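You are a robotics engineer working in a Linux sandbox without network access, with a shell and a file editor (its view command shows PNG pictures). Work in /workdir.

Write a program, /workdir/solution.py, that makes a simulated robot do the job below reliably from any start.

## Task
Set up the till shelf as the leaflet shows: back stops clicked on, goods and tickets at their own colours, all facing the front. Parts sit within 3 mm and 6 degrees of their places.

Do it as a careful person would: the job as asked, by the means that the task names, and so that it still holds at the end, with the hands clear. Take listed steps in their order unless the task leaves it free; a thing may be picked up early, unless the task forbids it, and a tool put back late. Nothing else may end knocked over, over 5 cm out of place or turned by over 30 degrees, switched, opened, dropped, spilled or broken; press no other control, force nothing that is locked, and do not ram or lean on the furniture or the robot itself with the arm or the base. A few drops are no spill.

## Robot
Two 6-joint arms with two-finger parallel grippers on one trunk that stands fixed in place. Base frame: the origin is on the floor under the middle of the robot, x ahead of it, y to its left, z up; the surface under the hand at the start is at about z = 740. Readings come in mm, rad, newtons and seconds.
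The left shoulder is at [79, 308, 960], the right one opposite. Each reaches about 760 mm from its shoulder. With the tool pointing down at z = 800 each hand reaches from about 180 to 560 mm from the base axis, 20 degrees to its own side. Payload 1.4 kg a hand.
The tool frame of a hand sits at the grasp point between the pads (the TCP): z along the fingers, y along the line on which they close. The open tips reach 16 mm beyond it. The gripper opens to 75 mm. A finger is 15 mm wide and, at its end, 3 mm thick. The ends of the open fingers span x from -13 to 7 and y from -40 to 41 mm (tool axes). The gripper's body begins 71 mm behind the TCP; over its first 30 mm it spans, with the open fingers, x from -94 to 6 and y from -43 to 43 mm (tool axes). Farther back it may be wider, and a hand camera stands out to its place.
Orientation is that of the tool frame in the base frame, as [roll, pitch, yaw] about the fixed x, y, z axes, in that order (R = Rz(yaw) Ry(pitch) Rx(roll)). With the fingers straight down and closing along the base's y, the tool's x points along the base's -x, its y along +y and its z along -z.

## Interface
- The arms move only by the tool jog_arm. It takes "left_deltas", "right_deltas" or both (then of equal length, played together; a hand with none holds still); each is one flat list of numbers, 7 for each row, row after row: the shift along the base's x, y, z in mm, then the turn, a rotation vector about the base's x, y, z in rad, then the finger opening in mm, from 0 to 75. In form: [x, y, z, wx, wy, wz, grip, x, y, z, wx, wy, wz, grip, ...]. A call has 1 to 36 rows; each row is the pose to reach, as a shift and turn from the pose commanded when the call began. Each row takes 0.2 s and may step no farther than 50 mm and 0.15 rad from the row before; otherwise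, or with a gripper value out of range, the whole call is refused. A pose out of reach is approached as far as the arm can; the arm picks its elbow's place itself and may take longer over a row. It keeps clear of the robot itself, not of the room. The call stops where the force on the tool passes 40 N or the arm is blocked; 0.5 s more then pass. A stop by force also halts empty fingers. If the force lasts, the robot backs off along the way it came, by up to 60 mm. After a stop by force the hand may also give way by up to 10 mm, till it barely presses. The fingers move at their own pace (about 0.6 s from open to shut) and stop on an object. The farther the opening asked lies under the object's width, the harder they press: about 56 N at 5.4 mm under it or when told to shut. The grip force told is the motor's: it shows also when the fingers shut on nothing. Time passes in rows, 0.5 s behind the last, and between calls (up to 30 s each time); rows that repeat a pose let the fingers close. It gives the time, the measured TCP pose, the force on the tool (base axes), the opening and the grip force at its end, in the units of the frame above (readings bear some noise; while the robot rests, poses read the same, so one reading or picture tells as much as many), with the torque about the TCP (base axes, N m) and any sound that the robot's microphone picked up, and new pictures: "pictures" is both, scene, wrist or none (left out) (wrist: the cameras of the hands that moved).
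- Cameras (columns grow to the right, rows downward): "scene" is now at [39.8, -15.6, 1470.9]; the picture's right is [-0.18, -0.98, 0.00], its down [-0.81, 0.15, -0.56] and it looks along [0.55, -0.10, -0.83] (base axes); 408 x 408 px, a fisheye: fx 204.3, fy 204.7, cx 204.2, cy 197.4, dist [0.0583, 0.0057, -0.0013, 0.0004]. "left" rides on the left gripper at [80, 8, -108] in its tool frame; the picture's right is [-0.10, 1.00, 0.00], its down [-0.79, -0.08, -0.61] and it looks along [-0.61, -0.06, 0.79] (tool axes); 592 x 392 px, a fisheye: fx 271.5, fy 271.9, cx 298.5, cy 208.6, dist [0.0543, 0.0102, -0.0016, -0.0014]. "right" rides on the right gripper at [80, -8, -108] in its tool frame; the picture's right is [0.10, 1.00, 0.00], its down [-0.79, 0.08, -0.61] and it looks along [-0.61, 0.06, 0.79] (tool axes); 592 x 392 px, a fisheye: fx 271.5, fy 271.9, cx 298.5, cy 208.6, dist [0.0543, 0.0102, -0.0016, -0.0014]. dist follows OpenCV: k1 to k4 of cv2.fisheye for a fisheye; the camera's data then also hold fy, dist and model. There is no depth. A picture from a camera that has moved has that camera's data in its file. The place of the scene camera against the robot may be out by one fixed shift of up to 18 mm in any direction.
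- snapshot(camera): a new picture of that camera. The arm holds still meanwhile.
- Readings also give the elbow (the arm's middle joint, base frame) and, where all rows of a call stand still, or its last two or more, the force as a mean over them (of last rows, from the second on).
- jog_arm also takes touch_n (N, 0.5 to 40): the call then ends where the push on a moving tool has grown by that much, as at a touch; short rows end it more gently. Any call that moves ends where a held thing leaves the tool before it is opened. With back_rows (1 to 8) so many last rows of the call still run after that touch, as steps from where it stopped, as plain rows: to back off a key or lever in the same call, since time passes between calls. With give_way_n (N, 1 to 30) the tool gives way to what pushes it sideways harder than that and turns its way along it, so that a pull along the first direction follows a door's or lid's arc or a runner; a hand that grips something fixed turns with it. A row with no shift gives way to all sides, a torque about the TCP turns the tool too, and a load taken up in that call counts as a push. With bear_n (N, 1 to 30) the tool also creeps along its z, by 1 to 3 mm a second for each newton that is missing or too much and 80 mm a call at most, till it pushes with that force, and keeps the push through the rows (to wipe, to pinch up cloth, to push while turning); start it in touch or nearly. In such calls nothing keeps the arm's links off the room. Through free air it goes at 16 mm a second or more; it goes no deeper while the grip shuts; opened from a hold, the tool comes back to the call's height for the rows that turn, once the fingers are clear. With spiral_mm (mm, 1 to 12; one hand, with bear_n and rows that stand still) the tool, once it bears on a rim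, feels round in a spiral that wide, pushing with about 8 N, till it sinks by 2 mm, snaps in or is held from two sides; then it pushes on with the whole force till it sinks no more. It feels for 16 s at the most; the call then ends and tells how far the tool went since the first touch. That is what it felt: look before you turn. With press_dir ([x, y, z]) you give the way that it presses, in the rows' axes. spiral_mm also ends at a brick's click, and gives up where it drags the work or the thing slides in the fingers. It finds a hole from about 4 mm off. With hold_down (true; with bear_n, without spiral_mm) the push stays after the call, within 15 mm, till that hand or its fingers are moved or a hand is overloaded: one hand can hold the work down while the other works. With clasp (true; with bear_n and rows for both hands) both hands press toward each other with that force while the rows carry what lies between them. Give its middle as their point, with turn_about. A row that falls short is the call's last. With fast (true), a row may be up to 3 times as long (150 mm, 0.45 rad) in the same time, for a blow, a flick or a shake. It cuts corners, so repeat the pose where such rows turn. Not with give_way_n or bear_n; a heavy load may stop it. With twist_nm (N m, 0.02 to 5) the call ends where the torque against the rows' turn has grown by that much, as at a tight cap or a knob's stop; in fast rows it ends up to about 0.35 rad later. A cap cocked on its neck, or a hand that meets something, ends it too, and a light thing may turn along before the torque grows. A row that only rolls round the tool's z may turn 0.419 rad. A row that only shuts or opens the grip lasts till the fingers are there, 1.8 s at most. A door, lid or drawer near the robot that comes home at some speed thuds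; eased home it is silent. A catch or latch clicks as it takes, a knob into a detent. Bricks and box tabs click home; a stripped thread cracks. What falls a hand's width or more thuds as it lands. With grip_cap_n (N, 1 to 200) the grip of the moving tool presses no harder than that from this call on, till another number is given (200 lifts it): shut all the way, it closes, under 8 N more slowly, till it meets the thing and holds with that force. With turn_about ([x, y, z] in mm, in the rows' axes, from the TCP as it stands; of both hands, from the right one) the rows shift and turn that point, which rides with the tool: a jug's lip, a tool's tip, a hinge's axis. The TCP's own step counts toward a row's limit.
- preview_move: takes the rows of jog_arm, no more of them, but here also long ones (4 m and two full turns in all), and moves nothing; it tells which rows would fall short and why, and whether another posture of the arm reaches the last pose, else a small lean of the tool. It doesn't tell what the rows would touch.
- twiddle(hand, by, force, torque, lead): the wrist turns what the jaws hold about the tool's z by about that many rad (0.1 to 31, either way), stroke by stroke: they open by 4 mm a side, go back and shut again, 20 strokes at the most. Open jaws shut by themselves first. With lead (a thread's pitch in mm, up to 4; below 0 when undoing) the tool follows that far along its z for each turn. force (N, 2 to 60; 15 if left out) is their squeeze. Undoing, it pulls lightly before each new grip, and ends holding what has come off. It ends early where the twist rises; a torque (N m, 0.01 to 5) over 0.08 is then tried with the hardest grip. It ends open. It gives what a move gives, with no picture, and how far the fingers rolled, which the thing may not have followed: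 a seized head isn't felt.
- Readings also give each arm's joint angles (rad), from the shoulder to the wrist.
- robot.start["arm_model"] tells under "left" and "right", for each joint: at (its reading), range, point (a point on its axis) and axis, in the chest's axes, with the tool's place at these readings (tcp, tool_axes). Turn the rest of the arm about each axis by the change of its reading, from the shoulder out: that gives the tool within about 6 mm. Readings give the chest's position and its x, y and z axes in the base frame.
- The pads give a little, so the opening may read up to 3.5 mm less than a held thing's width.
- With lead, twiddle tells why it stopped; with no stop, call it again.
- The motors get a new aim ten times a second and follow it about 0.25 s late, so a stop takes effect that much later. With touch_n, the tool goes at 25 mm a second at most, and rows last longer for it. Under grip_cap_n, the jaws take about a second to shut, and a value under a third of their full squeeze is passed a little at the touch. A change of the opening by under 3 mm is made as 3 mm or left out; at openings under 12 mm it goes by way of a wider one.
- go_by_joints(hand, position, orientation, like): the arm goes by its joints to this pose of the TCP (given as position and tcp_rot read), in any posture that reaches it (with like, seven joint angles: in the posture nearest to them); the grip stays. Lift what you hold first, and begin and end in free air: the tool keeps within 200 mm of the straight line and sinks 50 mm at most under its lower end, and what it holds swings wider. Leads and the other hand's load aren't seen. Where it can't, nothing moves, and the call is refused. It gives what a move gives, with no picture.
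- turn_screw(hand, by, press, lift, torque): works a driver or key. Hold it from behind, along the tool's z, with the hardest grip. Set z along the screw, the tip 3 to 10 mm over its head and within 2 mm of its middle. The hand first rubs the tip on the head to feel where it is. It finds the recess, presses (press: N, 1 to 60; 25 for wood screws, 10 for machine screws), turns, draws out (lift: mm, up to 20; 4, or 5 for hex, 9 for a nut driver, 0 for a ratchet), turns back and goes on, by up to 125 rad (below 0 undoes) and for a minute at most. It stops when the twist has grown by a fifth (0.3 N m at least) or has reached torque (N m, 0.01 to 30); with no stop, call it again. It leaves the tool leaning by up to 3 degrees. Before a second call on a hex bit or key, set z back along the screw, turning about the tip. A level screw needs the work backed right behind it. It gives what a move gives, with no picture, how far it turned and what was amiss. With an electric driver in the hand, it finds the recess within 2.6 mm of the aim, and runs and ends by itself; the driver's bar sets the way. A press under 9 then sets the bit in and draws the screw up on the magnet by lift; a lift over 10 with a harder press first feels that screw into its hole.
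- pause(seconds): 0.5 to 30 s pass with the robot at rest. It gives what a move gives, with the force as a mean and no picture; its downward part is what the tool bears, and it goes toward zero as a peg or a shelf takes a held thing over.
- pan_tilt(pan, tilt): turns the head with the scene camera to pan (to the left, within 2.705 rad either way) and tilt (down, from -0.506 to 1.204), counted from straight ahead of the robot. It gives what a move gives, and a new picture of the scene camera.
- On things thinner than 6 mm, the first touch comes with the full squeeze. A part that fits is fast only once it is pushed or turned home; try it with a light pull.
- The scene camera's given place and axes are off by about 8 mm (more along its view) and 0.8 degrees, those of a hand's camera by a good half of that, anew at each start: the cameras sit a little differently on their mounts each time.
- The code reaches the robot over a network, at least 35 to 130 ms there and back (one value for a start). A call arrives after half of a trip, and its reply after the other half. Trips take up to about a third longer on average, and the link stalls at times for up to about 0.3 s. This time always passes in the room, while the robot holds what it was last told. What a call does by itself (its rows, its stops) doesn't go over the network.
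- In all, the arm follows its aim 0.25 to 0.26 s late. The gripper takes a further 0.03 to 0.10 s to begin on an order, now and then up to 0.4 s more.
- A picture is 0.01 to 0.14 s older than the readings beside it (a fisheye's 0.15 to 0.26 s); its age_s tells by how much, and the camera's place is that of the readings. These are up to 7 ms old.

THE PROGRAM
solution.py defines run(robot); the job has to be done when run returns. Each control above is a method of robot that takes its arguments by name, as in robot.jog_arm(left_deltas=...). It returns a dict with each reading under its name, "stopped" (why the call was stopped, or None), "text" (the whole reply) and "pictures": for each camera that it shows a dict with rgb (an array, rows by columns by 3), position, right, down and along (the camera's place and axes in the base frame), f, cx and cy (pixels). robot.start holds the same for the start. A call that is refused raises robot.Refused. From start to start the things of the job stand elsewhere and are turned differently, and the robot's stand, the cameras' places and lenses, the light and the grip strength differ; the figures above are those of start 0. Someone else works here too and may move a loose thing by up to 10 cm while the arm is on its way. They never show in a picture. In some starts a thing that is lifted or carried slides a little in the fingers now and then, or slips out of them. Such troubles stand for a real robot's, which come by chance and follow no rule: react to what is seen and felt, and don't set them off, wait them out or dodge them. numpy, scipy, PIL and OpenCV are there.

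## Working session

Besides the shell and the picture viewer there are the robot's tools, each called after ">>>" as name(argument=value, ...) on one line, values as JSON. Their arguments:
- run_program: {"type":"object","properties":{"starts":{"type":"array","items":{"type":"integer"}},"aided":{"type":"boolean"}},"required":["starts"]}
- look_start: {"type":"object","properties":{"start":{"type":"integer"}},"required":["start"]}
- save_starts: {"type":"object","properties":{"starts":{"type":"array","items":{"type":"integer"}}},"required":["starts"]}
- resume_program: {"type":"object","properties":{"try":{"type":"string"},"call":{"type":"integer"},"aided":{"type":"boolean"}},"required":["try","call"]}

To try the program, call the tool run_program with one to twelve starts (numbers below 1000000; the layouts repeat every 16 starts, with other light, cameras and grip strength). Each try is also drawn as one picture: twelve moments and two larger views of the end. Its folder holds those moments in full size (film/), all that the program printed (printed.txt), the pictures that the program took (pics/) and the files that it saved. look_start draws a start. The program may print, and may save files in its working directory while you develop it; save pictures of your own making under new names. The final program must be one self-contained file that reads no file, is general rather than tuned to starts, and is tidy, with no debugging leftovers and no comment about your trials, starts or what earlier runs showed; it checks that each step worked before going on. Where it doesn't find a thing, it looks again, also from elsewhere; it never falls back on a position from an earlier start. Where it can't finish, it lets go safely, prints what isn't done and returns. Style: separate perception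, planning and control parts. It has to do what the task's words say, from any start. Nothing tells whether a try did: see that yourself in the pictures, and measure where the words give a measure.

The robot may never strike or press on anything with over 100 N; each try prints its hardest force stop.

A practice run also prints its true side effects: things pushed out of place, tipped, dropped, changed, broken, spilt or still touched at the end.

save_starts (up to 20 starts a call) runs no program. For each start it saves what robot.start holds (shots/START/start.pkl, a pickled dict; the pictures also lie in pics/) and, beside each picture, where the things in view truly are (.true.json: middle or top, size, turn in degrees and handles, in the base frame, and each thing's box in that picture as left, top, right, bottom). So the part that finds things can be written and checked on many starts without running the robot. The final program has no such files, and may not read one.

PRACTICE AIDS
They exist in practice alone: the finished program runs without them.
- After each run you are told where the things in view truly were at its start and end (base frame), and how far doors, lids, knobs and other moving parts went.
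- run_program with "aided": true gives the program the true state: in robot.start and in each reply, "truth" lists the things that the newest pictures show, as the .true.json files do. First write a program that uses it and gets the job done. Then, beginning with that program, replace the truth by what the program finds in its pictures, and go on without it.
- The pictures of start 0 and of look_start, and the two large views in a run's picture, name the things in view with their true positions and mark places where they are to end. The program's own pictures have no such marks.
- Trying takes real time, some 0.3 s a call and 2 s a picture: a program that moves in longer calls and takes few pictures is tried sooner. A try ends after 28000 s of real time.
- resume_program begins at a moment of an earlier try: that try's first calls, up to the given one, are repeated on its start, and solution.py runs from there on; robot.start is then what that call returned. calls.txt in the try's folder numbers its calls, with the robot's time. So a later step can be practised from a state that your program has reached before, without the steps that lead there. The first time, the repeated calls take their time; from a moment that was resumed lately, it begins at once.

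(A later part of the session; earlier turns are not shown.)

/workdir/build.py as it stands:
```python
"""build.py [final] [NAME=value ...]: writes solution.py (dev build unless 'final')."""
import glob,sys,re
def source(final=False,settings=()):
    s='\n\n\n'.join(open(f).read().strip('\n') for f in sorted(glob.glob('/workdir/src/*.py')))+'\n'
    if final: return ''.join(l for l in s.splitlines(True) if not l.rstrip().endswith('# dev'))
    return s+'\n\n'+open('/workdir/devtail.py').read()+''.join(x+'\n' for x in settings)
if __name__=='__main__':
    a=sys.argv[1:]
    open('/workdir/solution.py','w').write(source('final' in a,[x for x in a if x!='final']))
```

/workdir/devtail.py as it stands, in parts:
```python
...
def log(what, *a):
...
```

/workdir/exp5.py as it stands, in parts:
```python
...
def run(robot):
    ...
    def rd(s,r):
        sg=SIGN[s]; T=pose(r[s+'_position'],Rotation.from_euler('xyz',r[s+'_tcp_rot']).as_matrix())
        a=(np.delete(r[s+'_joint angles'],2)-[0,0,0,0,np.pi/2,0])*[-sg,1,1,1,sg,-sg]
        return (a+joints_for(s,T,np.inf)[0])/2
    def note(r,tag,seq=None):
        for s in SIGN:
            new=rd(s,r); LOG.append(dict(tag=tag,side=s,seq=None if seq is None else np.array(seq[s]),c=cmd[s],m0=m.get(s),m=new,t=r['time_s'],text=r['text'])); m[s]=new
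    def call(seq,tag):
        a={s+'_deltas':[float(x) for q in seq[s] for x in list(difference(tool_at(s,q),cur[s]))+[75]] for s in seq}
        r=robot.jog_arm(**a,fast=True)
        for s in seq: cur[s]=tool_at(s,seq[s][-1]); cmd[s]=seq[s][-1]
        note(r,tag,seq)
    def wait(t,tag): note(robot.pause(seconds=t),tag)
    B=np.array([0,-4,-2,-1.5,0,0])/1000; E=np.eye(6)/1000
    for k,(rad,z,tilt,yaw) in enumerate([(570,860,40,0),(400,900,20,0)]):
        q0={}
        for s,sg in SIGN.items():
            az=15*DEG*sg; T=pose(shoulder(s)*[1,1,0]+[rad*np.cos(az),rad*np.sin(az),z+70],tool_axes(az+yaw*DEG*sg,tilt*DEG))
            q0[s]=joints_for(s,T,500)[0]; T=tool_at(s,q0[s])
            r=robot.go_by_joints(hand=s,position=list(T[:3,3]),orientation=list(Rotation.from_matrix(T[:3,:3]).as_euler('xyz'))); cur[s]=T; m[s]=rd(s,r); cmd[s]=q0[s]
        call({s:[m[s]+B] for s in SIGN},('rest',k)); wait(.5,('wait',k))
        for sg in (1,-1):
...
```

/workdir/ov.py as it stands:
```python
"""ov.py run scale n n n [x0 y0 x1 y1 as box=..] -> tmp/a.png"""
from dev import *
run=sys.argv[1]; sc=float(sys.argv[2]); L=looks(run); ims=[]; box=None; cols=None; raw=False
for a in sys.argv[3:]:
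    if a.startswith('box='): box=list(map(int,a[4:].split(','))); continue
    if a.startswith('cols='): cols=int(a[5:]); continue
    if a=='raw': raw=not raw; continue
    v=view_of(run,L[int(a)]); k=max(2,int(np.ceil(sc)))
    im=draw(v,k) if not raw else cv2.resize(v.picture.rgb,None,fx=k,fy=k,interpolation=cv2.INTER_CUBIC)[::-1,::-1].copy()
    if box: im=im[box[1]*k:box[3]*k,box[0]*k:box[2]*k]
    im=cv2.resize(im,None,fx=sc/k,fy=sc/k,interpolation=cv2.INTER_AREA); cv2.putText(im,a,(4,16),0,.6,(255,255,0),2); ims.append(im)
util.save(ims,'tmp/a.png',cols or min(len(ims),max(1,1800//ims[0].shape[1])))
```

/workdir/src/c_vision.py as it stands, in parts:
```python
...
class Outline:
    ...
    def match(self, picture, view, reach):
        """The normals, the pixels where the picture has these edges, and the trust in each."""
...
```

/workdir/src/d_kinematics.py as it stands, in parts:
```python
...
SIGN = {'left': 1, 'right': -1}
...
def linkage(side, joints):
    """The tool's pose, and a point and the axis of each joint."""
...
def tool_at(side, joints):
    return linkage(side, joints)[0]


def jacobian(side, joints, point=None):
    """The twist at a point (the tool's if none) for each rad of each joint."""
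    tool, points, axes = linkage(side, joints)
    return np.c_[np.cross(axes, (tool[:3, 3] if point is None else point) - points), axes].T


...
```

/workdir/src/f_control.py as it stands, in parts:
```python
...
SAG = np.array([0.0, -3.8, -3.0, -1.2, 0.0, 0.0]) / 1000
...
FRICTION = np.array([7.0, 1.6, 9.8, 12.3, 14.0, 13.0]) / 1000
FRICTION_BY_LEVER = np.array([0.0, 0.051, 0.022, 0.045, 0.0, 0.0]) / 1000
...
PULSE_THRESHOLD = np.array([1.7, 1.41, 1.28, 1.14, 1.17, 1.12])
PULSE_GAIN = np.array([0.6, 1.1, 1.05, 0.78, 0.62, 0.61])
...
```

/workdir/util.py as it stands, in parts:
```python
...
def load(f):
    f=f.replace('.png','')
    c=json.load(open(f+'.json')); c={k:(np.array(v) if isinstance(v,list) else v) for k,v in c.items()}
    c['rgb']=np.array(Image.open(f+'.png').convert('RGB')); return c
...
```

>>> run_program(starts=[0,1,5])

```text
start 0: the program ran to its end; ended at 172 s after 117 calls; force stops 0; side effects: ts stop1 is still touched; picture: runs/013_start0/film.png
truly, at the start (base frame, mm): shelf divider middle [540.0, 153.0, 775.0], turned -90.0 degrees; shelf divider middle [540.0, 107.0, 775.0], turned -90.0 degrees; bubble mix bottle middle [539.0, -269.0, 801.0], turned -85.0 degrees; bubble mix bottle middle [639.0, -370.0, 801.0], turned -102.0 degrees; pink price ticket middle [585.0, 225.0, 769.0], turned -90.0 degrees; cotton bud box middle [637.0, -256.0, 799.0], turned -115.0 degrees; cotton bud box middle [435.0, -390.0, 799.0], turned -98.0 degrees; blue price ticket middle [465.0, 225.0, 769.0], turned -90.0 degrees; hand gel bottle middle [465.0, -243.0, 803.0], turned -109.0 degrees; hand gel bottle middle [540.0, -378.0, 803.0], turned -106.0 degrees; green price ticket middle [525.0, 225.0, 769.0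], turned -90.0 degrees; back stop middle [443.0, 295.0, 774.0], turned -82.0 degrees; back stop middle [540.0, 312.0, 774.0], turned -81.0 degrees; back stop middle [727.0, 272.0, 774.0], turned -95.0 degrees; till shelf middle [534.0, -50.0, 774.0], turned -90.0 degrees
truly, at the end (base frame, mm): shelf divider middle [541.0, -1.0, 791.0], turned -90.0 degrees; shelf divider middle [540.0, -85.0, 791.0], turned -90.0 degrees; bubble mix bottle middle [539.0, -269.0, 801.0], turned -85.0 degrees; bubble mix bottle middle [639.0, -370.0, 801.0], turned -102.0 degrees; pink price ticket middle [585.0, 225.0, 769.0], turned -90.0 degrees; cotton bud box middle [637.0, -256.0, 799.0], turned -115.0 degrees; cotton bud box middle [435.0, -390.0, 799.0], turned -98.0 degrees; blue price ticket middle [465.0, 225.0, 769.0], turned -90.0 degrees; hand gel bottle middle [465.0, -243.0, 803.0], turned -109.0 degrees; hand gel bottle middle [540.0, -378.0, 803.0], turned -106.0 degrees; green price ticket middle [525.0, 225.0, 769.0], turned -90.0 degrees; back stop middle [443.0, 295.0, 774.0], turned -82.0 degrees; back stop middle [556.0, -120.0, 798.0], turned -90.0 degrees; back stop middle [727.0, 272.0, 774.0], turned -95.0 degrees; till shelf middle [534.0, -50.0, 774.0], turned -90.0 degrees; leaflet middle [843.0, -94.0, 873.0], turned -77.0 degrees
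^^^^^^^^^^^^^^^^^
  File "solution.py", line 1554, in put
    self.seat(arm, goal)
    ~~~~~~~~~^^^^^^^^^^^
  File "solution.py", line 1539, in seat
    clicked = arm.press(force)
  File "solution.py", line 1341, in press
    self._send(aims[:-1] + [self.joints + SAG + leads[-1]])
    ~~~~~~~~~~^^^^^^^^^^^^^^^^^^^^^^^^^^^^^^^^^^^^^^^^^^^^^
  File "solution.py", line 1235, in _send
    raise Setback(f'the {self.side} arm was stopped: {reply["stopped"]}')
<run_path>.Setback: the right arm was stopped: stopped in row 9 (right hand): the arm was blocked; the commanded pose is now the measured one

wall 303 s, sim 172 s, calls 117

start 1: the program ran to its end; ended at 40 s after 27 calls; force stops 0; side effects: none; picture: runs/013_start1/film.png
truly, at the start (base frame, mm): shelf divider middle [540.0, 103.0, 775.0], turned -90.0 degrees; shelf divider middle [540.0, 57.0, 775.0], turned -90.0 degrees; bubble mix bottle middle [561.0, -310.0, 801.0], turned -85.0 degrees; bubble mix bottle middle [690.0, -368.0, 801.0], turned -86.0 degrees; pink price ticket middle [585.0, 175.0, 769.0], turned -90.0 degrees; cotton bud box middle [716.0, -191.0, 799.0], turned -89.0 degrees; cotton bud box middle [440.0, -405.0, 799.0], turned -59.0 degrees; blue price ticket middle [465.0, 175.0, 769.0], turned -90.0 degrees; hand gel bottle middle [404.0, -278.0, 803.0], turned -114.0 degrees; hand gel bottle middle [536.0, -414.0, 803.0], turned -83.0 degrees; green price ticket middle [525.0, 175.0, 769.0], turned -90.0 degrees; back stop middle [363.0, 213.0, 774.0], turned -60.0 degrees; back stop middle [516.0, 283.0, 774.0], turned -106.0 degrees; back stop middle [689.0, 176.0, 774.0], turned -105.0 degrees; till shelf middle [534.0, -100.0, 774.0], turned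 -90.0 degrees
truly, at the end (base frame, mm): shelf divider middle [540.0, 103.0, 775.0], turned -90.0 degrees; shelf divider middle [540.0, -135.0, 791.0], turned -90.0 degrees; bubble mix bottle middle [561.0, -310.0, 801.0], turned -85.0 degrees; bubble mix bottle middle [690.0, -368.0, 801.0], turned -86.0 degrees; pink price ticket middle [585.0, 175.0, 769.0], turned -90.0 degrees; cotton bud box middle [716.0, -191.0, 799.0], turned -89.0 degrees; cotton bud box middle [440.0, -405.0, 799.0], turned -59.0 degrees; blue price ticket middle [465.0, 175.0, 769.0], turned -90.0 degrees; hand gel bottle middle [404.0, -278.0, 803.0], turned -114.0 degrees; hand gel bottle middle [536.0, -414.0, 803.0], turned -83.0 degrees; green price ticket middle [525.0, 175.0, 769.0], turned -90.0 degrees; back stop middle [363.0, 213.0, 774.0], turned -60.0 degrees; back stop middle [516.0, 283.0, 774.0], turned -106.0 degrees; back stop middle [689.0, 176.0, 774.0], turned -105.0 degrees; till shelf middle [534.0, -100.0, 774.0], turned -90.0 degrees
Traceback (most recent call last):
  File "solution.py", line 1636, in run
    try: _run(_Counted(robot))
         ~~~~^^^^^^^^^^^^^^^^^
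  File "solution.py", line 1582, in run
    Job(robot).do()
    ~~~~~~~~~~~~~^^
  File "solution.py", line 1576, in do
    self.fill(goal)
    ~~~~~~~~~^^^^^^
  File "solution.py", line 1568, in fill
    arm, transfer = self.approach(goal)
                    ~~~~~~~~~~~~~^^^^^^
  File "solution.py", line 1490, in approach
    raise Setback(f'the {goal.kind.name} is not where it was')
<run_path>.Setback: the divider is not where it was

wall 62 s, sim 40 s, calls 27

start 5: the program ran to its end; ended at 168 s after 113 calls; force stops 0; side effects: none; picture: runs/013_start5/film.png
truly, at the start (base frame, mm): shelf divider middle [490.0, 503.0, 775.0], turned -90.0 degrees; shelf divider middle [490.0, 457.0, 775.0], turned -90.0 degrees; bubble mix bottle middle [490.0, 143.0, 801.0], turned -100.0 degrees; bubble mix bottle middle [667.0, -4.0, 801.0], turned -93.0 degrees; pink price ticket middle [535.0, 575.0, 769.0], turned -90.0 degrees; cotton bud box middle [655.0, 231.0, 799.0], turned -66.0 degrees; cotton bud box middle [481.0, 22.0, 799.0], turned -69.0 degrees; blue price ticket middle [415.0, 575.0, 769.0], turned -90.0 degrees; hand gel bottle middle [305.0, 195.0, 803.0], turned -64.0 degrees; hand gel bottle middle [401.0, 116.0, 803.0], turned -103.0 degrees; green price ticket middle [475.0, 575.0, 769.0], turned -90.0 degrees; back stop middle [332.0, 690.0, 774.0], turned -115.0 degrees; back stop middle [605.0, 558.0, 774.0], turned -56.0 degrees; back stop middle [647.0, 643.0, 774.0], turned -59.0 degrees; till shelf middle [484.0, 300.0, 774.0], turned -90.0 degrees
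truly, at the end (base frame, mm): shelf divider middle [490.0, 349.0, 791.0], turned -90.0 degrees; shelf divider middle [490.0, 265.0, 791.0], turned -90.0 degrees; bubble mix bottle middle [490.0, 143.0, 801.0], turned -100.0 degrees; bubble mix bottle middle [667.0, -4.0, 801.0], turned -93.0 degrees; pink price ticket middle [535.0, 575.0, 769.0], turned -90.0 degrees; cotton bud box middle [655.0, 231.0, 799.0], turned -66.0 degrees; cotton bud box middle [481.0, 22.0, 799.0], turned -69.0 degrees; blue price ticket middle [415.0, 575.0, 769.0], turned -90.0 degrees; hand gel bottle middle [305.0, 195.0, 803.0], turned -64.0 degrees; hand gel bottle middle [401.0, 116.0, 803.0], turned -103.0 degrees; green price ticket middle [475.0, 575.0, 769.0], turned -90.0 degrees; back stop middle [507.0, 230.0, 798.0], turned -90.0 degrees; back stop middle [503.0, 307.0, 798.0], turned -90.0 degrees; till shelf middle [484.0, 300.0, 774.0], turned -90.0 degrees; leaflet middle [824.0, 280.0, 873.0], turned -89.0 degrees
 try: _run(_Counted(robot))
         ~~~~^^^^^^^^^^^^^^^^^
  File "solution.py", line 1582, in run
    Job(robot).do()
    ~~~~~~~~~~~~~^^
  File "solution.py", line 1576, in do
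    self.fill(goal)
    ~~~~~~~~~^^^^^^
  File "solution.py", line 1568, in fill
    arm, transfer = self.approach(goal)
                    ~~~~~~~~~~~~~^^^^^^
  File "solution.py", line 1479, in approach
    transfer = self.plan(goal, busy[0] if busy else None)
  File "solution.py", line 1470, in plan
    raise Setback(f'no {goal.kind.name} can be brought there')
<run_path>.Setback: no back stop can be brought there

wall 284 s, sim 168 s, calls 113
```

```bash
cd /workdir && cat > lg.py <<'E'
"""lg.py run lo hi [full]: compact log"""
import sys,re
run,lo,hi=sys.argv[1],int(sys.argv[2]),int(sys.argv[3]); mode=sys.argv[4] if len(sys.argv)>4 else ''
import glob
run=glob.glob('/workdir/runs/'+run.replace('/','_start')) [0]
for l in open(run+'/log.txt'):
    m=re.match(r'\s*(\d+)\s+([\d.]+) (.*)',l.rstrip())
    if not m or not lo<=int(m[1])<=hi: continue
    t=re.sub(r' +',' ',m[3]).replace('[ ','[').replace('-0.0','0').replace('0.0 ','0 ').replace('0.0]','0]') if 0 else re.sub(r'(?<![\d.])-?0\.0\b','0',re.sub(r' +',' ',m[3]).replace('[ ','['))
    if 'b' in mode and t.startswith((' miss',' pulse','route','follow','OFF plunged')): continue
    if 'b' in mode and t.startswith('LOOK') and 'l' not in mode: continue
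    if t.startswith('LOOK') and 'a' not in mode: t=' '.join(w for w in t.split(' ') if ':' not in w or '*' in w or w.startswith('s:') or float(w.split(':')[1].split('/')[0])<.4 and int(w.split('/')[1])>21)
    print(m[1],t[:260])
E
python lg.py 013/0 6 117 | cut -c1-200 | awk 'NR<30 || $1>=44'
```

```text
6 follow l 18 rows, short [0 19 -29 15 14 3] [-1 1 -1 -1 -1 -1] mm [3.2 0.6 -0.8] open 75.0
7 LOOK l tool [-10.8 18.0 -2.9] [2.5 1.9 -3.1] s:0.88/402
7 PLAN divider [528.0 118.0 748.0] yaw -1 -> right divider [526.0 -74.0] left tilt 40 yaw 0 cost 7.2
7 route left [[474, 119, 851]]
8 follow l 10 rows, short [3 -4 -1 -12 5 -2] [1 -1 1 -1 1 -1] mm [3.6 0.1 3.2] open 25.7
9 LOOK l tool [0.1 0.7 0.4] [-0.1 -0.2 -0.2] s:0.82/491 d*:0.61/47
9 PLAN divider [528.0 118.0 748.0] yaw -1 -> right divider [526.0 -74.0] left tilt 40 yaw 0 cost 7.3
10 follow l 5 rows, short [-1 -2 -1 -5 2 -3] [1 1 -1 -1 -1 1] mm [1.3 -0.9 1.5] open 25.7
10  miss [0.7 -0.5 0.8 -0.1 -0.1 0.1]
11 grip 0 -> 2.0 N 56.3 None
12 follow l 3 rows, short [-1 -2 2 7 2 -1] [0 -1 -1 1 0 0] mm [-1.6 0.8 -0.1] open 2.0
12 route left [[502, 118, 897], [498, -74, 844]]
13 follow l 12 rows, short [-4 1 -1 9 6 -4] [-1 1 -1 1 1 -1] mm [-2.2 0.3 -0.7] open 2.0
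14 LOOK l tool [-0.3 2.3 -2.0] [0.2 0 -0.2] grip [0.2 -0.2 0] [-0.1 -0.2 0.3] s:0.81/671 d*:0.79/65
14  miss [1.4 -6.0 -3.2 0.3 0.4 0.1]
15  pulse [0 17 0 -12 -10 -7] -> [0 0 25 -27 -12 -3]
15  miss [1.8 -1.9 -0.9 0.8 -0.1 0.4]
16  pulse [0 6 0 -7 0 -3] -> [0 0 7 -15 -1 -2]
16  miss [-0.5 0.1 -0.5 1.1 0.3 0.3]
17  pulse [0 3 0 0 0 0] -> [-1 13 1 -1 2 0]
17  miss [-0.4 0.1 2.1 0.6 -0.3 0.2]
18  pulse [0 -9 0 0 0 0] -> [0 0 -2 1 -1 0]
18  miss [-0.4 0.5 1.9 0.7 -0.3 0.3]
19  pulse [0 -9 0 0 0 2] -> [-1 -19 6 0 0 4]
19  miss [1.6 -0.4 -1.0 1.0 0.3 0.8]
20  pulse [0 7 0 -4 4 -4] -> [-1 0 7 -7 0 -6]
21 LOOK l tool [1.3 0.7 0.3] [0 -0.1 0.2] grip [0.1 0.2 0] [0 0 0.2] s:0.80/812 d*:0.77/65
21  miss [-0.1 -0.8 -0.5 1.1 0.5 -0.3]
22  pulse [0 3 0 0 -2 2] -> [0 1 -1 1 -1 0]
44 LOOK l tool [1.0 0.1 1.3] [-0.1 -0.1 0] grip [-0.2 0 0.1] [0 0 -0.1] s:0.74/704 d*:0.83/41
44 OFF seen right divider [0.5 1.4 12.3] [-1.0 0 0]
45 follow l 3 rows, short [-2 10 -4 -1 7 1] [-1 1 -1 0 1 0] mm [-0.2 0.3 -3.7] open 2.0
45 OFF lowered right divider [0.1 -0.7 3.2] [-0.5 0 0]
47 LOOK l tool [0.4 1.0 -0.8] [0.1 0 0.1] grip [-0.1 0 0] [0 0 0.1] s:0.72/760 d*:0.65/47
47 OFF seated right divider [0.3 0.3 0.9] [-0.5 0.2 0]
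48 grip 18.0 -> 18.0 N 0 None
49 follow l 5 rows, short [-1 3 -18 18 6 2] [-1 -1 1 1 1 -1] mm [0.2 0 3.0] open 18.0
50 LOOK l tool [-1.1 -0.3 -0.5] [-0.1 0.1 -0.1] s:0.81/648 gb:0.22/27
50 OFF left right divider [0.1 0.3 0.8] [-0.2 -0.4 0]
50 PLAN divider [528.0 163.0 748.0] yaw 0 -> left divider [526.0 10.0] left tilt 25 yaw 0 cost 3.8
50 route left [[486, 161, 856]]
51 follow l 9 rows, short [-4 -4 -5 3 -4 -2] [1 -1 1 -1 -1 1] mm [0.4 -3.1 2.9] open 26.0
52 LOOK l tool [-1.3 -2.0 2.4] [-0.4 0 0.4] s:0.85/360 d:0.17/54 d*:0.44/61
52 PLAN divider [528.0 164.0 748.0] yaw -0 -> left divider [526.0 10.0] left tilt 25 yaw 0 cost 3.8
53 follow l 5 rows, short [0 -1 -1 -18 -4 0] [1 1 1 -1 -1 1] mm [4.3 -2.2 1.8] open 26.0
53  miss [2.2 -1.1 0.9 -0.3 -0.2 0]
54  pulse [0 0 0 -20 -3 0] -> [0 -1 0 -14 -3 1]
54  miss [0.7 -0.2 0.5 -0.1 -0.1 0]
55 grip 0 -> 2.2 N 55.5 None
56 follow l 3 rows, short [0 -1 4 4 0 -2] [0 -1 -1 1 0 0] mm [-1.9 0.5 -0.7] open 2.2
56 route left [[442, 49, 898], [500, 10, 845]]
57 follow l 12 rows, short [0 -4 2 3 3 -6] [1 1 -1 1 -1 1] mm [-0.4 0.5 1.2] open 2.2
58 LOOK l tool [1.0 0.7 -1.5] [0.2 -0.1 -0.3] grip [0 0.2 0.1] [0.1 -0.1 0.5] s:0.78/590 pb:0.37/30 d*:0.83/49
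58  miss [3.2 -3.6 -2.8 -0.2 0.2 0.2]
59  pulse [0 16 0 -11 -4 -4] -> [-2 26 0 -9 -7 -8]
59  miss [2.1 1.5 1.7 -0.2 -1.0 -0.1]
60  pulse [0 -9 0 -3 8 4] -> [-1 1 -14 1 11 1]
60  miss [-2.5 1.5 0.3 -0.3 0.1 -0.4]
61  pulse [0 0 0 7 0 2] -> [1 1 -6 15 0 0]
61  miss [-0.2 -1.2 0 -0.6 -0.4 -0.5]
62  pulse [0 0 0 0 -4 0] -> [1 0 0 0 -3 1]
62  miss [0 -0.9 0 -0.5 -0.5 -0.4]
63 LOOK l tool [0.2 0.8 0] [0 0 0.1] grip [-0.1 0.1 0.1] [0.1 0 0.1] s:0.72/579 d:0.24/118 d*:0.67/57
63  miss [-0.1 -2.2 0 -0.5 -0.5 -0.7]
64  pulse [0 0 0 -4 -7 3] -> [0 -2 1 -3 -9 5]
64  miss [0.8 0.3 -0.1 -0.2 -0.7 0.2]
65 LOOK l tool [0 0.2 -0.4] [0 0.1 0] grip [0.1 -0.3 0.1] [-0.1 -0.1 -0.1] s:0.74/623 d:0.27/102 d*:0.88/61
65  miss [0.7 0.5 0 -0.1 -0.6 0.5]
66  pulse [0 18 0 0 0 0] -> [1 23 -4 -3 1 0]
66 OFF plunged left divider [-0.3 0.8 12.1] [0.7 1.2 -0.1]
67 LOOK l tool [0.3 -0.6 1.0] [-0.1 -0.1 0] grip [-0.3 0 0.1] [0 0.1 0] s:0.71/592 d:0.20/118 d*:0.86/42
67 OFF seen left divider [-0.2 0.1 13.2] [0.7 1.2 -0.2]
68 follow l 4 rows, short [0 -6 17 -12 1 2] [0 -1 1 -1 1 -1] mm [-1.0 1.1 -1.3] open 2.2
68 OFF lowered left divider [0.9 -1.1 0.8] [-0.1 0.1 0.1]
70 LOOK l tool [0.4 0.5 0.1] [0 0 0.1] grip [-0.1 0.1 0.1] [0 0 0.1] s:0.68/620 d:0.31/114 pb:0.34/25 d*:0.63/48
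70 OFF seated left divider [0.6 -0.2 0.1] [0 0.2 0.2]
71 grip 18.0 -> 18.1 N 0.1 None
72 follow l 5 rows, short [0 0 -9 8 3 1] [-1 -1 -1 1 1 -1] mm [0.6 0 2.4] open 18.1
73 LOOK l tool [-0.7 -0.5 -0.9] [0 0.1 -0.1] s:0.75/602 d:0.36/92
73 OFF left left divider [0.6 -0.4 0.1] [-0.3 0.1 0]
73 PLAN back stop [530.0 323.0 740.0] yaw 8 -> desk [370.0 120.0] left tilt 20 yaw 0 cost 78.4
73 route left [[504, 319, 869]]
74 follow l 11 rows, short [-1 -3 1 -4 -8 0] [1 -1 1 -1 -1 1] mm [0.8 -1.9 1.0] open 61.6
75 LOOK l tool [-2.1 -1.7 1.9] [-0.5 0.2 0.3] s:0.95/70 bs*:1.00/65
75 PLAN back stop [530.0 323.0 740.0] yaw 9 -> desk [370.0 120.0] left tilt 20 yaw 0 cost 78.4
76 follow l 5 rows, short [2 -4 -3 -9 -3 -3] [1 1 1 -1 0 1] mm [3.9 0.3 2.8] open 61.6
76  miss [1.9 -0.2 1.4 -0.2 -0.2 0.1]
77  pulse [0 -5 0 -12 2 -3] -> [2 -2 0 -8 4 -4]
77  miss [0.7 -0.6 0.7 -0.2 0 -0.1]
78 grip 0 -> 38.9 N 56.0 None
79 follow l 3 rows, short [2 -1 -2 11 -1 0] [0 -1 -1 1 0 0] mm [-1.7 0.7 0.6] open 38.9
79 route left [[518, 322, 877], [357, 120, 877], [357, 120, 829]]
80 follow l 14 rows, short [-5 6 -6 -3 4 -1] [-1 1 1 -1 1 -1] mm [1.3 -2.1 -0.4] open 38.9
81 LOOK l tool [4.1 -0.7 0] [0.3 -0.5 -0.1] grip [0.3 -0.4 0.4] [-0.2 0 -0.5] s:0.79/206 d:0.20/26 bs*:0.90/74
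82 follow l 3 rows, short [-3 -2 3 -3 1 -3] [-1 1 1 -1 0 -1] mm [-0.5 -0.9 0.3] open 38.9
82  miss [-0.1 -0.1 0.1 -0.1 -0.1 0]
83 LOOK l tool [0.2 0 -0.1] [0 -0.1 0] grip [-0.1 -0.1 0.2] [-0.1 0 -0.1] s:0.73/185 bs*:0.91/75
83  miss [-0.1 -0.1 0.1 0 0 0]
84  pulse [0 26 0 0 0 0] -> [-2 16 1 -3 1 -2]
84 OFF plunged desk [0.4 0.1 -0.8] [0.4 0.7 0]
85 LOOK l tool [0.5 0.1 0.6] [0 -0.1 0.1] grip [-0.1 0 0] [0 0 0] s:0.74/180 bs*:0.95/75
85 OFF seen desk [0.9 0.2 -0.1] [0.3 0.6 0]
87 LOOK l tool [-0.1 0.5 -0.6] [0.1 0.1 0.1] grip [0 0 0] [0 0 0] s:0.75/173 bs*:0.93/75
87 OFF seated desk [0.7 0.2 0.3] [0.4 0.6 0.1]
88 grip 44.0 -> 43.9 N 0 None
89 follow l 5 rows, short [-3 -2 4 3 5 -2] [-1 -1 -1 1 1 -1] mm [-1.7 1.0 -0.6] open 43.9
90 LOOK l tool [-0.6 -0.3 -0.5] [-0.1 0.1 0] s:0.80/248 d:0.13/40
90 OFF left desk [1.1 0.2 0.1] [0 -0.3 0.6]
90 PLAN back stop [371.0 120.0 740.0] yaw -0 -> back stop of the green lane [541.0 -109.0] right tilt 20 yaw 0 cost 22.4
90 route left [[112, 521, 1031]]
91 follow l 16 rows, short [4 7 -4 5 -5 8] [1 -1 -1 1 -1 1] mm [-0.3 0.2 -0.3] open 43.9
91 route right [[421, -98, 965]]
92 follow r 17 rows, short [-4 4 -3 -1 -17 12] [1 1 -1 -1 1 -1] mm [2.9 -3.0 -0.8] open 75.0
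93 LOOK r tool [-15.7 16.8 1.9] [1.1 -0.7 -0.6] s:0.86/426
93 PLAN back stop [371.0 119.0 740.0] yaw -1 -> back stop of the green lane [541.0 -109.0] right tilt 25 yaw 0 cost 16.2
93 route right [[341, 119, 868]]
94 follow r 9 rows, short [-3 7 -13 9 -8 9] [1 1 -1 -1 -1 1] mm [2.5 -0.7 -0.1] open 62.0
95 LOOK r tool [2.0 -2.8 -4.4] [-0.7 0.5 -0.2] s:0.70/248 d:0.29/37 bs*:0.98/65
95 PLAN back stop [371.0 120.0 740.0] yaw -0 -> back stop of the green lane [541.0 -109.0] right tilt 25 yaw 0 cost 16.2
96 follow r 5 rows, short [-3 2 5 -3 -1 -2] [-1 1 1 -1 1 -1] mm [0.5 -1.9 -2.4] open 62.0
96  miss [0.3 -0.9 -1.2 -0.1 0 0]
97  pulse [0 0 9 -6 -8 0] -> [0 0 6 -7 -7 1]
97  miss [-0.2 -0.7 -0.7 -0.1 0.1 0.1]
98 grip 0 -> 38.8 N 56.0 None
99 follow r 3 rows, short [2 -3 0 7 0 0] [0 -1 -1 1 0 0] mm [-1.6 -0.7 0.9] open 38.8
99 route right [[360, 122, 920], [529, -109, 920], [529, -109, 902]]
100 follow r 15 rows, short [4 -14 1 -1 0 -4] [-1 -1 1 -1 1 -1] mm [-0.1 2.1 6.5] open 38.8
101 LOOK r tool [0 -2.0 4.8] [0.1 -0.7 -0.1] grip [-0.6 -0.3 -0.3] [-0.3 -0.1 -0.4] s:0.66/322 d:0.37/89 d:0.38/103 bs*:0.99/73
102 follow r 5 rows, short [-1 1 0 -5 0 -5] [1 1 1 -1 1 -1] mm [1.1 -0.3 -0.3] open 38.8
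102  miss [2.3 -0.4 -0.1 0 -0.2 0.2]
103  pulse [0 0 0 -5 0 -10] -> [0 0 1 -6 0 -8]
103  miss [0.1 -0.9 -0.2 0 0.1 -0.1]
104 LOOK r tool [-0.7 -0.5 -0.7] [0.1 0 0.1] grip [-0.7 -0.2 0.9] [0 -0.5 0] s:0.72/344 d:0.24/123 bs*:0.88/73
104  miss [2.5 0.2 -0.3 0 0.5 -0.2]
105  pulse [0 3 0 -5 0 -5] -> [0 2 -1 -10 1 -4]
105  miss [-1.8 -1.8 -0.2 -0.1 0.9 -0.3]
106  pulse [0 0 0 5 -3 2] -> [0 0 0 2 -4 0]
106  miss [-1.2 -0.1 -0.2 0 0.8 -0.3]
107  pulse [0 0 0 3 0 4] -> [-1 1 -1 6 2 5]
107  miss [0.9 0.2 0 0 0.6 -0.1]
108 LOOK r tool [-0.1 0.1 -0.3] [0 0 0] grip [-0.2 0 0.4] [0 -0.3 0] s:0.72/339 d:0.25/124 bs*:0.93/72
108  miss [1.5 0.1 -0.1 -0.1 0.8 -0.1]
109  pulse [0 0 0 -3 0 -3] -> [0 -1 1 -4 0 -4]
109  miss [0.2 0.1 -0.2 0 1.0 -0.2]
110 LOOK r tool [0.1 0.1 -0.1] [0 0 0] grip [-0.1 0 0] [-0.1 0.1 0] s:0.65/351 d:0.22/125 bs*:0.81/72
110  miss [0.2 -0.1 -0.1 0 0.9 -0.2]
111  pulse [0 19 0 0 0 0] -> [0 24 -2 -4 -1 0]
111 OFF plunged back stop of the green lane [-0.6 -0.8 4.0] [-0.5 -0.1 0.3]
112 LOOK r tool [0.1 0.4 0.5] [0.1 -0.1 0] grip [0.3 0.1 -0.1] [0.1 -0.2 0.4] s:0.68/369 d:0.20/129 bs*:1.00/73
112 OFF seen back stop of the green lane [-0.1 -0.1 4.5] [-0.3 -0.4 0.7]
113 follow r 1 rows, short [-3 3 6 -7 3 7] [0 1 -1 0 0 1] mm [-0.1 -0.7 -3.0] open 38.8
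113 OFF lowered back stop of the green lane [0.3 0.4 2.5] [-0.3 -0.2 0.5]
114 OFF pressed 10 back stop of the green lane [-0.1 0.8 2.1] [-0.3 -0.2 0.6]
115 OFF pressed 16 back stop of the green lane [0 0.8 1.3] [-0.3 -0.3 0.6]
116 OFF pressed 22 back stop of the green lane [-0.7 0.1 0.9] [-0.2 -0.5 0.6]
117 !! stopped in row 9 (right hand): the arm was blocked; the commanded pose is now the measured one ["right joints allow a turn about the tool's z of: [1.745, -2.443]", 'stops so far: 1', 'stopped i
117 Traceback (most recent call last):
```

```bash
cd /workdir && cat > tmp/t23.py <<'E'
import sys; sys.path.insert(0,'/workdir')
from dev import *
from scipy.optimize import least_squares
np.set_printoptions(precision=2)
rows=[]
for run in sorted(glob.glob('runs/011_*')):
    for e in pickle.load(open(run+'/log.pkl','rb')):
        if e['tag'][0]=='pulse' and e['tag'][2]==2: rows.append((run+e['side'],e['side'],e['m0'],e['seq'][0]-e['m0'],e['m']-e['m0'],e['c0']-e['m0']))
for run in sorted(glob.glob('runs/013_*')):
    prev={}
    for e in pickle.load(open(run+'/log.pkl','rb')):
        if e[0]=='send':
            _,n,side,aims,q,stop,F,w=e
            if side in prev and len(aims)==3 and np.allclose(aims[0],aims[1]) and w<.3 and abs(aims[0]-prev[side][0]).max()<.09 and not stop: rows.append((run[:4]+run[8:]+side,side,prev[side][0],aims[0]-prev[side][0],q-prev[side][0],prev[side][1]-prev[side][0]))
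            prev[side]=(q,aims[-1])
print(len(rows))
def fr(s,q):
    tool,points,axes=linkage(s,q); return FRICTION+FRICTION_BY_LEVER*np.abs(np.cross(axes,(tool[:3,3]+points[5])/2-points)[:,2])
Q=np.array([r[2] for r in rows]);A=np.array([r[3] for r in rows])*1000;D=np.array([r[4] for r in rows])*1000;C=np.array([r[5] for r in rows])*1000;F=np.array([fr(r[1],r[2]) for r in rows])*1000
Wd=[];S=[]
for r in rows:
    J=jacobian(r[1],r[2])*np.array([1e-3]*3+[.3]*3)[:,None]; u,s,vt=np.linalg.svd(J); Wd.append(vt[-1]*np.sign(vt[-1][2])); S.append(s[-1])
Wd=np.array(Wd);S=np.array(S)
print('w',Wd.mean(0),'sigma',np.percentile(S,[0,25,50,75,100]))
for lo,hi in ((0,.95),(.95,1.08),(1.08,1.2),(1.2,1.5),(1.5,3)):
    m=(Q[:,2]>lo)&(Q[:,2]<=hi)
    if m.sum()<8: continue
    def pred(p):
        E=A[m]-p[0]*np.sum((A[m]-C[m])*Wd[m],1)[:,None]*Wd[m]-SAG*1000
        x=np.abs(E)-F[m]*PULSE_THRESHOLD*np.r_[1,p[1:4],1,1]
        return (np.sign(E)*PULSE_GAIN*np.logaddexp(0,x/2)*2-D[m])[:,1:4]
    f=least_squares(lambda p:pred(p).ravel(),[0,1,1,1]); g=least_squares(lambda p:pred(np.r_[0,p]).ravel(),[1,1,1])
    print('q3 %.2f-%.2f n %d sigma %.3f'%(lo,hi,m.sum(),S[m].mean()),'p',f.x,'rms',pred(f.x).std(0),'without',pred(np.r_[0,g.x]).std(0))
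E
python tmp/t23.py; python lg.py 013/1 20 30; python lg.py 013/5 30 120 b
```

```text
314
w [ 0.00 -0.36  0.73 -0.57 -0.00  0.01] sigma [0.05 0.07 0.07 0.10 0.12]
q3 0.00-0.95 n 15 sigma 0.052 p [-0.28  1.11  2.67  0.68] rms [6.32 7.07 3.40] without [6.45 7.07 3.44]
q3 0.95-1.08 n 20 sigma 0.054 p [3.47 0.69 6.69 2.01] rms [2.06 4.41 6.77] without [5.07 4.27 6.89]
q3 1.08-1.20 n 104 sigma 0.068 p [-0.02  0.97  0.93  1.00] rms [3.62 3.55 3.23] without [3.63 3.54 3.24]
q3 1.20-1.50 n 85 sigma 0.079 p [-0.05  0.99  1.04  1.05] rms [3.09 4.54 3.29] without [3.06 4.54 3.38]
q3 1.50-3.00 n 90 sigma 0.108 p [-0.03  1.08  1.09  1.27] rms [3.21 2.76 5.07] without [3.18 2.89 5.04]
20 follow r 4 rows, short [-1 2 4 -5 6 -2] [-1 1 1 -1 1 0] mm [-0.8 0.2 -2.0] open 2.0
20 OFF lowered right divider [1.0 -0.4 1.6] [-0.2 -0.2 -0.2]
22 LOOK r tool [-0.2 0.7 -0.2] [0 0 0] grip [-0.1 0.1 0.1] [0.1 0 -0.1] s:0.75/740 d*:0.79/40
22 OFF seated right divider [0.5 -0.6 -0.1] [-0.1 0 -0.3]
23 grip 18.0 -> 18.0 N 0.1 None
24 follow r 5 rows, short [0 -2 0 10 3 -2] [1 -1 1 1 -1 1] mm [-2.0 -0.4 -0.1] open 18.0
25 LOOK r tool [0 -0.9 -0.2] [-0.1 0.1 -0.1] s:0.72/662
25 OFF left right divider [0.5 -0.4 -0.2] [-0.2 -0.2 -0.1]
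25 PLAN divider [549.0 110.0 747.0] yaw 0 -> left divider [549.0 -42.0] right tilt 40 yaw 0 cost 9.1
25 route right [[496, 108, 851]]
26 follow r 9 rows, short [-1 1 6 -5 -4 1] [1 1 -1 1 -1 1] mm [0.6 -1.4 -1.7] open 25.8
27 LOOK r tool [1.5 -1.8 -4.0] [-0.6 0.1 0.1] s:0.47/277 d*:0.00/48
27 Traceback (most recent call last):
37 OFF seen left divider [-0.3 -0.1 14.3] [-0.5 0.7 -0.2]
38 OFF lowered left divider [0.5 -0.5 1.4] [-0.3 0 0]
40 OFF seated left divider [-0.1 -0.3 -0.5] [-0.6 0.1 0.1]
41 grip 18.0 -> 18.0 N 0.1 None
43 OFF left left divider [-0.1 -0.2 -0.6] [-0.2 0.1 0.1]
43 PLAN back stop [598.0 587.0 740.0] yaw 35 -> back stop of the green lane [503.0 258.0] left tilt 35 yaw 0 cost 18.2
45 PLAN back stop [598.0 587.0 740.0] yaw 34 -> back stop of the green lane [503.0 258.0] left tilt 35 yaw 0 cost 18.2
48 grip 0 -> 38.8 N 60.5 None
59 OFF seen back stop of the green lane [0.1 0 5.6] [-0.3 0.6 -0.3]
60 OFF lowered back stop of the green lane [0.9 -1.1 1.9] [-0.4 0.1 -0.2]
61 OFF pressed 10 back stop of the green lane [0.8 -0.9 1.7] [-0.4 0.1 -0.2]
62 OFF pressed 16 back stop of the green lane [0.8 -1.5 1.8] [-0.4 0.1 -0.2]
63 OFF pressed 22 back stop of the green lane [0.4 -1.2 0.5] [-0.5 0.2 -0.1]
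64 OFF pressed 28 back stop of the green lane [0.1 -1.1 0.4] [-0.5 0.3 -0.1]
65 OFF seated back stop of the green lane [0.2 -0.2 0.2] [-0.5 -0.2 -0.3]
66 grip 44.0 -> 44.0 N 0 None
68 OFF left back stop of the green lane [0.2 0.2 0.4] [0.1 -0.5 0.2]
68 PLAN back stop [638.0 672.0 740.0] yaw 30 -> back stop of the blue lane [499.0 334.0] left tilt 45 yaw 0 cost 32.9
70 PLAN back stop [645.0 677.0 740.0] yaw 23 -> desk [450.0 -80.0] left tilt 50 yaw 0 cost 92.2
73 grip 0 -> 38.8 N 59.9 None
80 OFF seen desk [-0.3 1.3 0.3] [0.5 0 5.0]
82 OFF seated desk [-0.6 1.1 0.6] [0.5 -0.1 5.7]
83 grip 44.0 -> 43.7 N 0.2 None
85 OFF left desk [0.1 1.3 0] [0 -0.4 5.9]
85 PLAN back stop [450.0 -79.0 740.0] yaw 6 -> back stop of the blue lane [499.0 334.0] left tilt 35 yaw 0 cost 18.6
87 PLAN back stop [450.0 -79.0 740.0] yaw 6 -> back stop of the blue lane [499.0 334.0] left tilt 35 yaw 0 cost 18.7
91 grip 0 -> 38.8 N 60.2 None
104 OFF seen back stop of the blue lane [0.3 0.2 5.5] [-0.5 0.3 0.3]
105 OFF lowered back stop of the blue lane [1.3 -0.9 1.9] [-0.2 -0.2 0.1]
106 OFF pressed 10 back stop of the blue lane [0.6 -1.3 1.2] [-0.3 0 0.2]
107 OFF pressed 16 back stop of the blue lane [0.6 -1.8 1.1] [-0.3 -0.1 0.1]
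108 OFF pressed 22 back stop of the blue lane [0.4 -2.0 0.2] [-0.3 0 -0.1]
109 OFF pressed 28 back stop of the blue lane [0 -2.3 0.1] [-0.3 0.1 -0.2]
110 OFF seated back stop of the blue lane [0.5 -0.2 0.2] [-0.3 -0.7 0]
111 grip 44.0 -> 44.0 N 0 None
113 OFF left back stop of the blue lane [0.7 -0.2 -0.3] [-0.2 -0.7 -0.1]
113 Traceback (most recent call last):
```

```bash
cd /workdir && python ov.py runs/013_start1 1.5 27 raw 27; python - <<'E'
import sys; sys.path.insert(0,'/workdir')
from dev import *
I=lambda v:np.rint(np.array(v)*1000).astype(int)
for run in sorted(glob.glob('runs/013_*')):
    prev={}
    for e in pickle.load(open(run+'/log.pkl','rb')):
        if e[0]=='send':
            _,n,side,aims,q,stop,F,w=e
            if side in prev and len(aims)==3 and q[2]<1.02 and abs(aims[0]-prev[side][0]).max()<.09:
                q0=prev[side][0]; print(run[-1],n,'q3 %.3f'%q0[2],'A',I(aims[0]-q0)[1:4],'end',I(aims[-1]-q0)[1:4],'D',I(q-q0)[1:4])
            prev[side]=(q,aims[-1])
E
```

```text
0 15 q3 0.904 A [ 52  -4 -37] end [ 12  -4 -16] D [  0  25 -27]
0 16 q3 0.929 A [ 45  -4 -28] end [  1  -4 -11] D [  0   7 -15]
0 17 q3 0.936 A [44 -4 -4] end [-2 -4 -4] D [13  1 -1]
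0 18 q3 0.937 A [-56  -4  -4] end [-15  -4  -4] D [ 0 -2  1]
0 19 q3 0.935 A [-57  -4  -4] end [-14  -4  -4] D [-19   6   0]
0 20 q3 0.942 A [ 44  -4 -20] end [ 1 -4 -8] D [ 0  7 -7]
0 22 q3 0.949 A [43 -4 -4] end [-2 -4 -4] D [ 1 -1  1]
0 23 q3 0.948 A [-6 -4 -4] end [-6 -4 -4] D [ 0 -1  0]
0 24 q3 0.947 A [43 -4 -4] end [-2 -4 -4] D [14  1 -3]
0 25 q3 0.949 A [-57  -4  -4] end [-17  -4  -4] D [ 0  0 -4]
0 26 q3 0.948 A [-60  -4  21] end [-17  -4   1] D [-18  10   6]
0 27 q3 0.958 A [ -6  -4 -24] end [ -6  -4 -12] D [  1   8 -14]
0 29 q3 0.966 A [ -6  -4 -17] end [-6 -4 -7] D [ 1 -3  2]
0 30 q3 0.963 A [ -6  -4 -18] end [-6 -4 -7] D [-2  6 -5]
0 31 q3 0.969 A [ -6  -4 -18] end [-6 -4 -8] D [ 0 -2  1]
0 32 q3 0.967 A [ -6  -4 -19] end [-6 -4 -7] D [ 0 -1  1]
0 33 q3 0.966 A [ -6  -4 -21] end [-6 -4 -7] D [ 1 -1  1]
0 34 q3 0.965 A [ -6  -4 -23] end [-6 -4 -7] D [0 0 0]
0 36 q3 0.965 A [-6 -4 -4] end [-6 -4 -4] D [ 0  3 -2]
0 37 q3 0.968 A [-51  -4  -4] end [-9 -4 -4] D [-2  0  1]
0 38 q3 0.968 A [ -6  -4 -24] end [-6 -4 -7] D [ 0 -1  1]
0 39 q3 0.968 A [ -6  -4 -26] end [-6 -4 -8] D [ -1   3 -10]
0 40 q3 0.970 A [-6 -4 19] end [-6 -4  0] D [ 1 -1  4]
0 41 q3 0.970 A [-6 -4 -4] end [-6 -4 -4] D [ 0 -1  0]
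0 43 q3 0.969 A [58 -4 -4] end [40 -4 -4] D [19  1 -5]
0 46 q3 0.952 A [55 31 57] end [4 1 9] D [ 1  5 -6]
0 59 q3 0.958 A [ 49  -4 -33] end [ 10  -4 -14] D [26  0 -9]
0 60 q3 0.957 A [-54  -4 -23] end [-14  -4  -6] D [  1 -14   1]
0 61 q3 0.943 A [-5 -4 23] end [-5 -4  5] D [ 1 -6 15]
0 62 q3 0.937 A [-5 -4 -3] end [-5 -4 -3] D [0 0 0]
0 64 q3 0.937 A [ -5  -4 -25] end [-5 -4 -6] D [-2  1 -3]
0 66 q3 0.938 A [60 -4 -3] end [42 -4 -3] D [23 -4 -3]
0 69 q3 1.015 A [50 29 41] end [3 1 6] D [1 1 0]
1 11 q3 0.976 A [ -4  25 -25] end [-4  5 -7] D [ 0  6 -6]
5 72 q3 0.837 A [ -4  -3 -25] end [-4 -3 -4] D [-1  1 -7]
5 89 q3 0.978 A [ -4  -3 -32] end [ -4  -3 -14] D [ -2   3 -23]
5 90 q3 0.980 A [-4 -3 25] end [-4 -3  7] D [ 1 -2  9]
```

View /workdir/tmp/a.png

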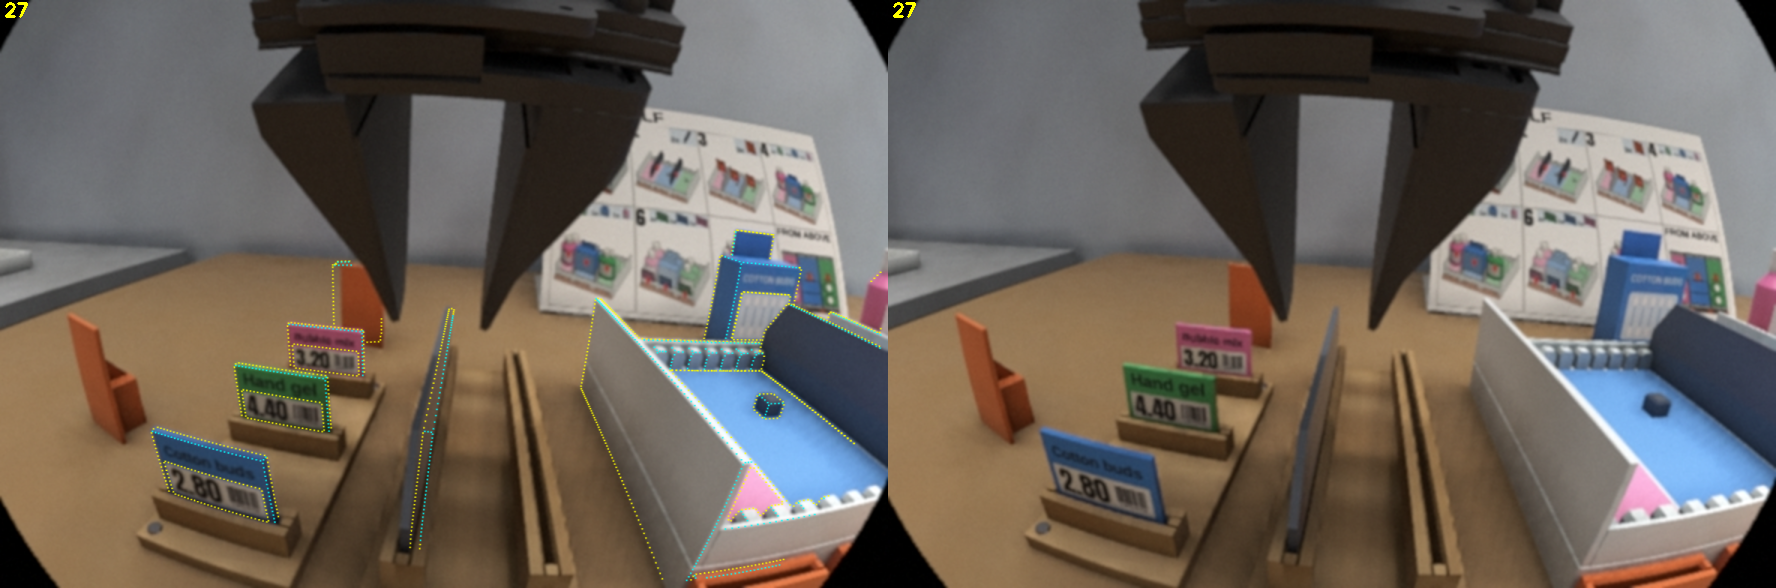

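```bash
cd /workdir && python - <<'E'
s=open('exp5.py').read()
a=s.index('    B=np.array')
s=s[:a].replace("LOG.append(dict(","LOG.append(dict(raw=r[s+'_joint angles'],")+'''    B=np.array([0,-4,-3,-1.2,0,0])/1000; E=np.eye(6)/1000
    q0={}
    for s,q3 in (('left',.9),('right',.72)):
        q0[s]=np.array([0.2*SIGN[s],.78+(.9-q3)/2,q3,.85,0,0]); T=tool_at(s,q0[s]); print(T[:3,3])
        r=robot.go_by_joints(hand=s,position=list(T[:3,3]),orientation=list(Rotation.from_matrix(T[:3,:3]).as_euler('xyz'))); cur[s]=T; m[s]=rd(s,r); cmd[s]=q0[s]
    wait(1,('wait',0)); call({s:[m[s]+B] for s in SIGN},('rest',0)); wait(.5,('wait',0))
    for name,v,step in (('J4',E[3],10),('J2',E[1],10),('J3',E[2],8)):
        for sg in (1,-1):
            base=dict(m)
            for a in range(1,9):
                call({s:[base[s]+B+sg*a*step*v] for s in SIGN},(name,0))
            call({s:[m[s]+B] for s in SIGN},('rest',0))
    for A in ((52,0,-36),(-52,0,36),(48,0,0),(-52,0,0),(0,0,-30),(0,0,30))*3:
        A=np.r_[0,A,0,0]/1000
        call({s:[m[s]+B+A]*2+[m[s]+B+A*.3] for s in SIGN},('pulse',0))
    pickle.dump(LOG,open('log.pkl','wb'))
    print({k:v for k,v in robot.start['arm_model']['left'].items()} if 0 else [j['range'] for j in robot.start['arm_model']['left']['joints']] if 'joints' in robot.start['arm_model']['left'] else '')
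'''
open('exp6.py','w').write(s)
E
cat src/a_geometry.py src/d_kinematics.py exp6.py > solution.py
```

```text
(no output)
```

>>> run_program(starts=[0])

```text
start 0: the program ran to its end; ended at 75 s after 77 calls; force stops 0; side effects: none; picture: runs/014_start0/film.png
truly, at the start (base frame, mm): shelf divider middle [540.0, 153.0, 775.0], turned -90.0 degrees; shelf divider middle [540.0, 107.0, 775.0], turned -90.0 degrees; bubble mix bottle middle [539.0, -269.0, 801.0], turned -85.0 degrees; bubble mix bottle middle [639.0, -370.0, 801.0], turned -102.0 degrees; pink price ticket middle [585.0, 225.0, 769.0], turned -90.0 degrees; cotton bud box middle [637.0, -256.0, 799.0], turned -115.0 degrees; cotton bud box middle [435.0, -390.0, 799.0], turned -98.0 degrees; blue price ticket middle [465.0, 225.0, 769.0], turned -90.0 degrees; hand gel bottle middle [465.0, -243.0, 803.0], turned -109.0 degrees; hand gel bottle middle [540.0, -378.0, 803.0], turned -106.0 degrees; green price ticket middle [525.0, 225.0, 769.0], turned -90.0 degrees; back stop middle [443.0, 295.0, 774.0], turned -82.0 degrees; back stop middle [540.0, 312.0, 774.0], turned -81.0 degrees; back stop middle [727.0, 272.0, 774.0], turned -95.0 degrees; till shelf middle [534.0, -50.0, 774.0], turned -90.0 degrees
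truly, at the end (base frame, mm): shelf divider middle [540.0, 153.0, 775.0], turned -90.0 degrees; shelf divider middle [540.0, 107.0, 775.0], turned -90.0 degrees; bubble mix bottle middle [539.0, -269.0, 801.0], turned -85.0 degrees; bubble mix bottle middle [639.0, -370.0, 801.0], turned -102.0 degrees; pink price ticket middle [585.0, 225.0, 769.0], turned -90.0 degrees; cotton bud box middle [637.0, -256.0, 799.0], turned -115.0 degrees; cotton bud box middle [435.0, -390.0, 799.0], turned -98.0 degrees; blue price ticket middle [465.0, 225.0, 769.0], turned -90.0 degrees; hand gel bottle middle [465.0, -243.0, 803.0], turned -109.0 degrees; hand gel bottle middle [540.0, -378.0, 803.0], turned -106.0 degrees; green price ticket middle [525.0, 225.0, 769.0], turned -90.0 degrees; back stop middle [443.0, 295.0, 774.0], turned -82.0 degrees; back stop middle [540.0, 312.0, 774.0], turned -81.0 degrees; back stop middle [727.0, 272.0, 774.0], turned -95.0 degrees; leaflet middle [843.0, -94.0, 873.0], turned -77.0 degrees; till shelf middle [534.0, -50.0, 774.0], turned -90.0 degrees
[606.57803531 410.79685295 958.61651313]
[ 637.63161599 -417.09172539  973.57460163]
```

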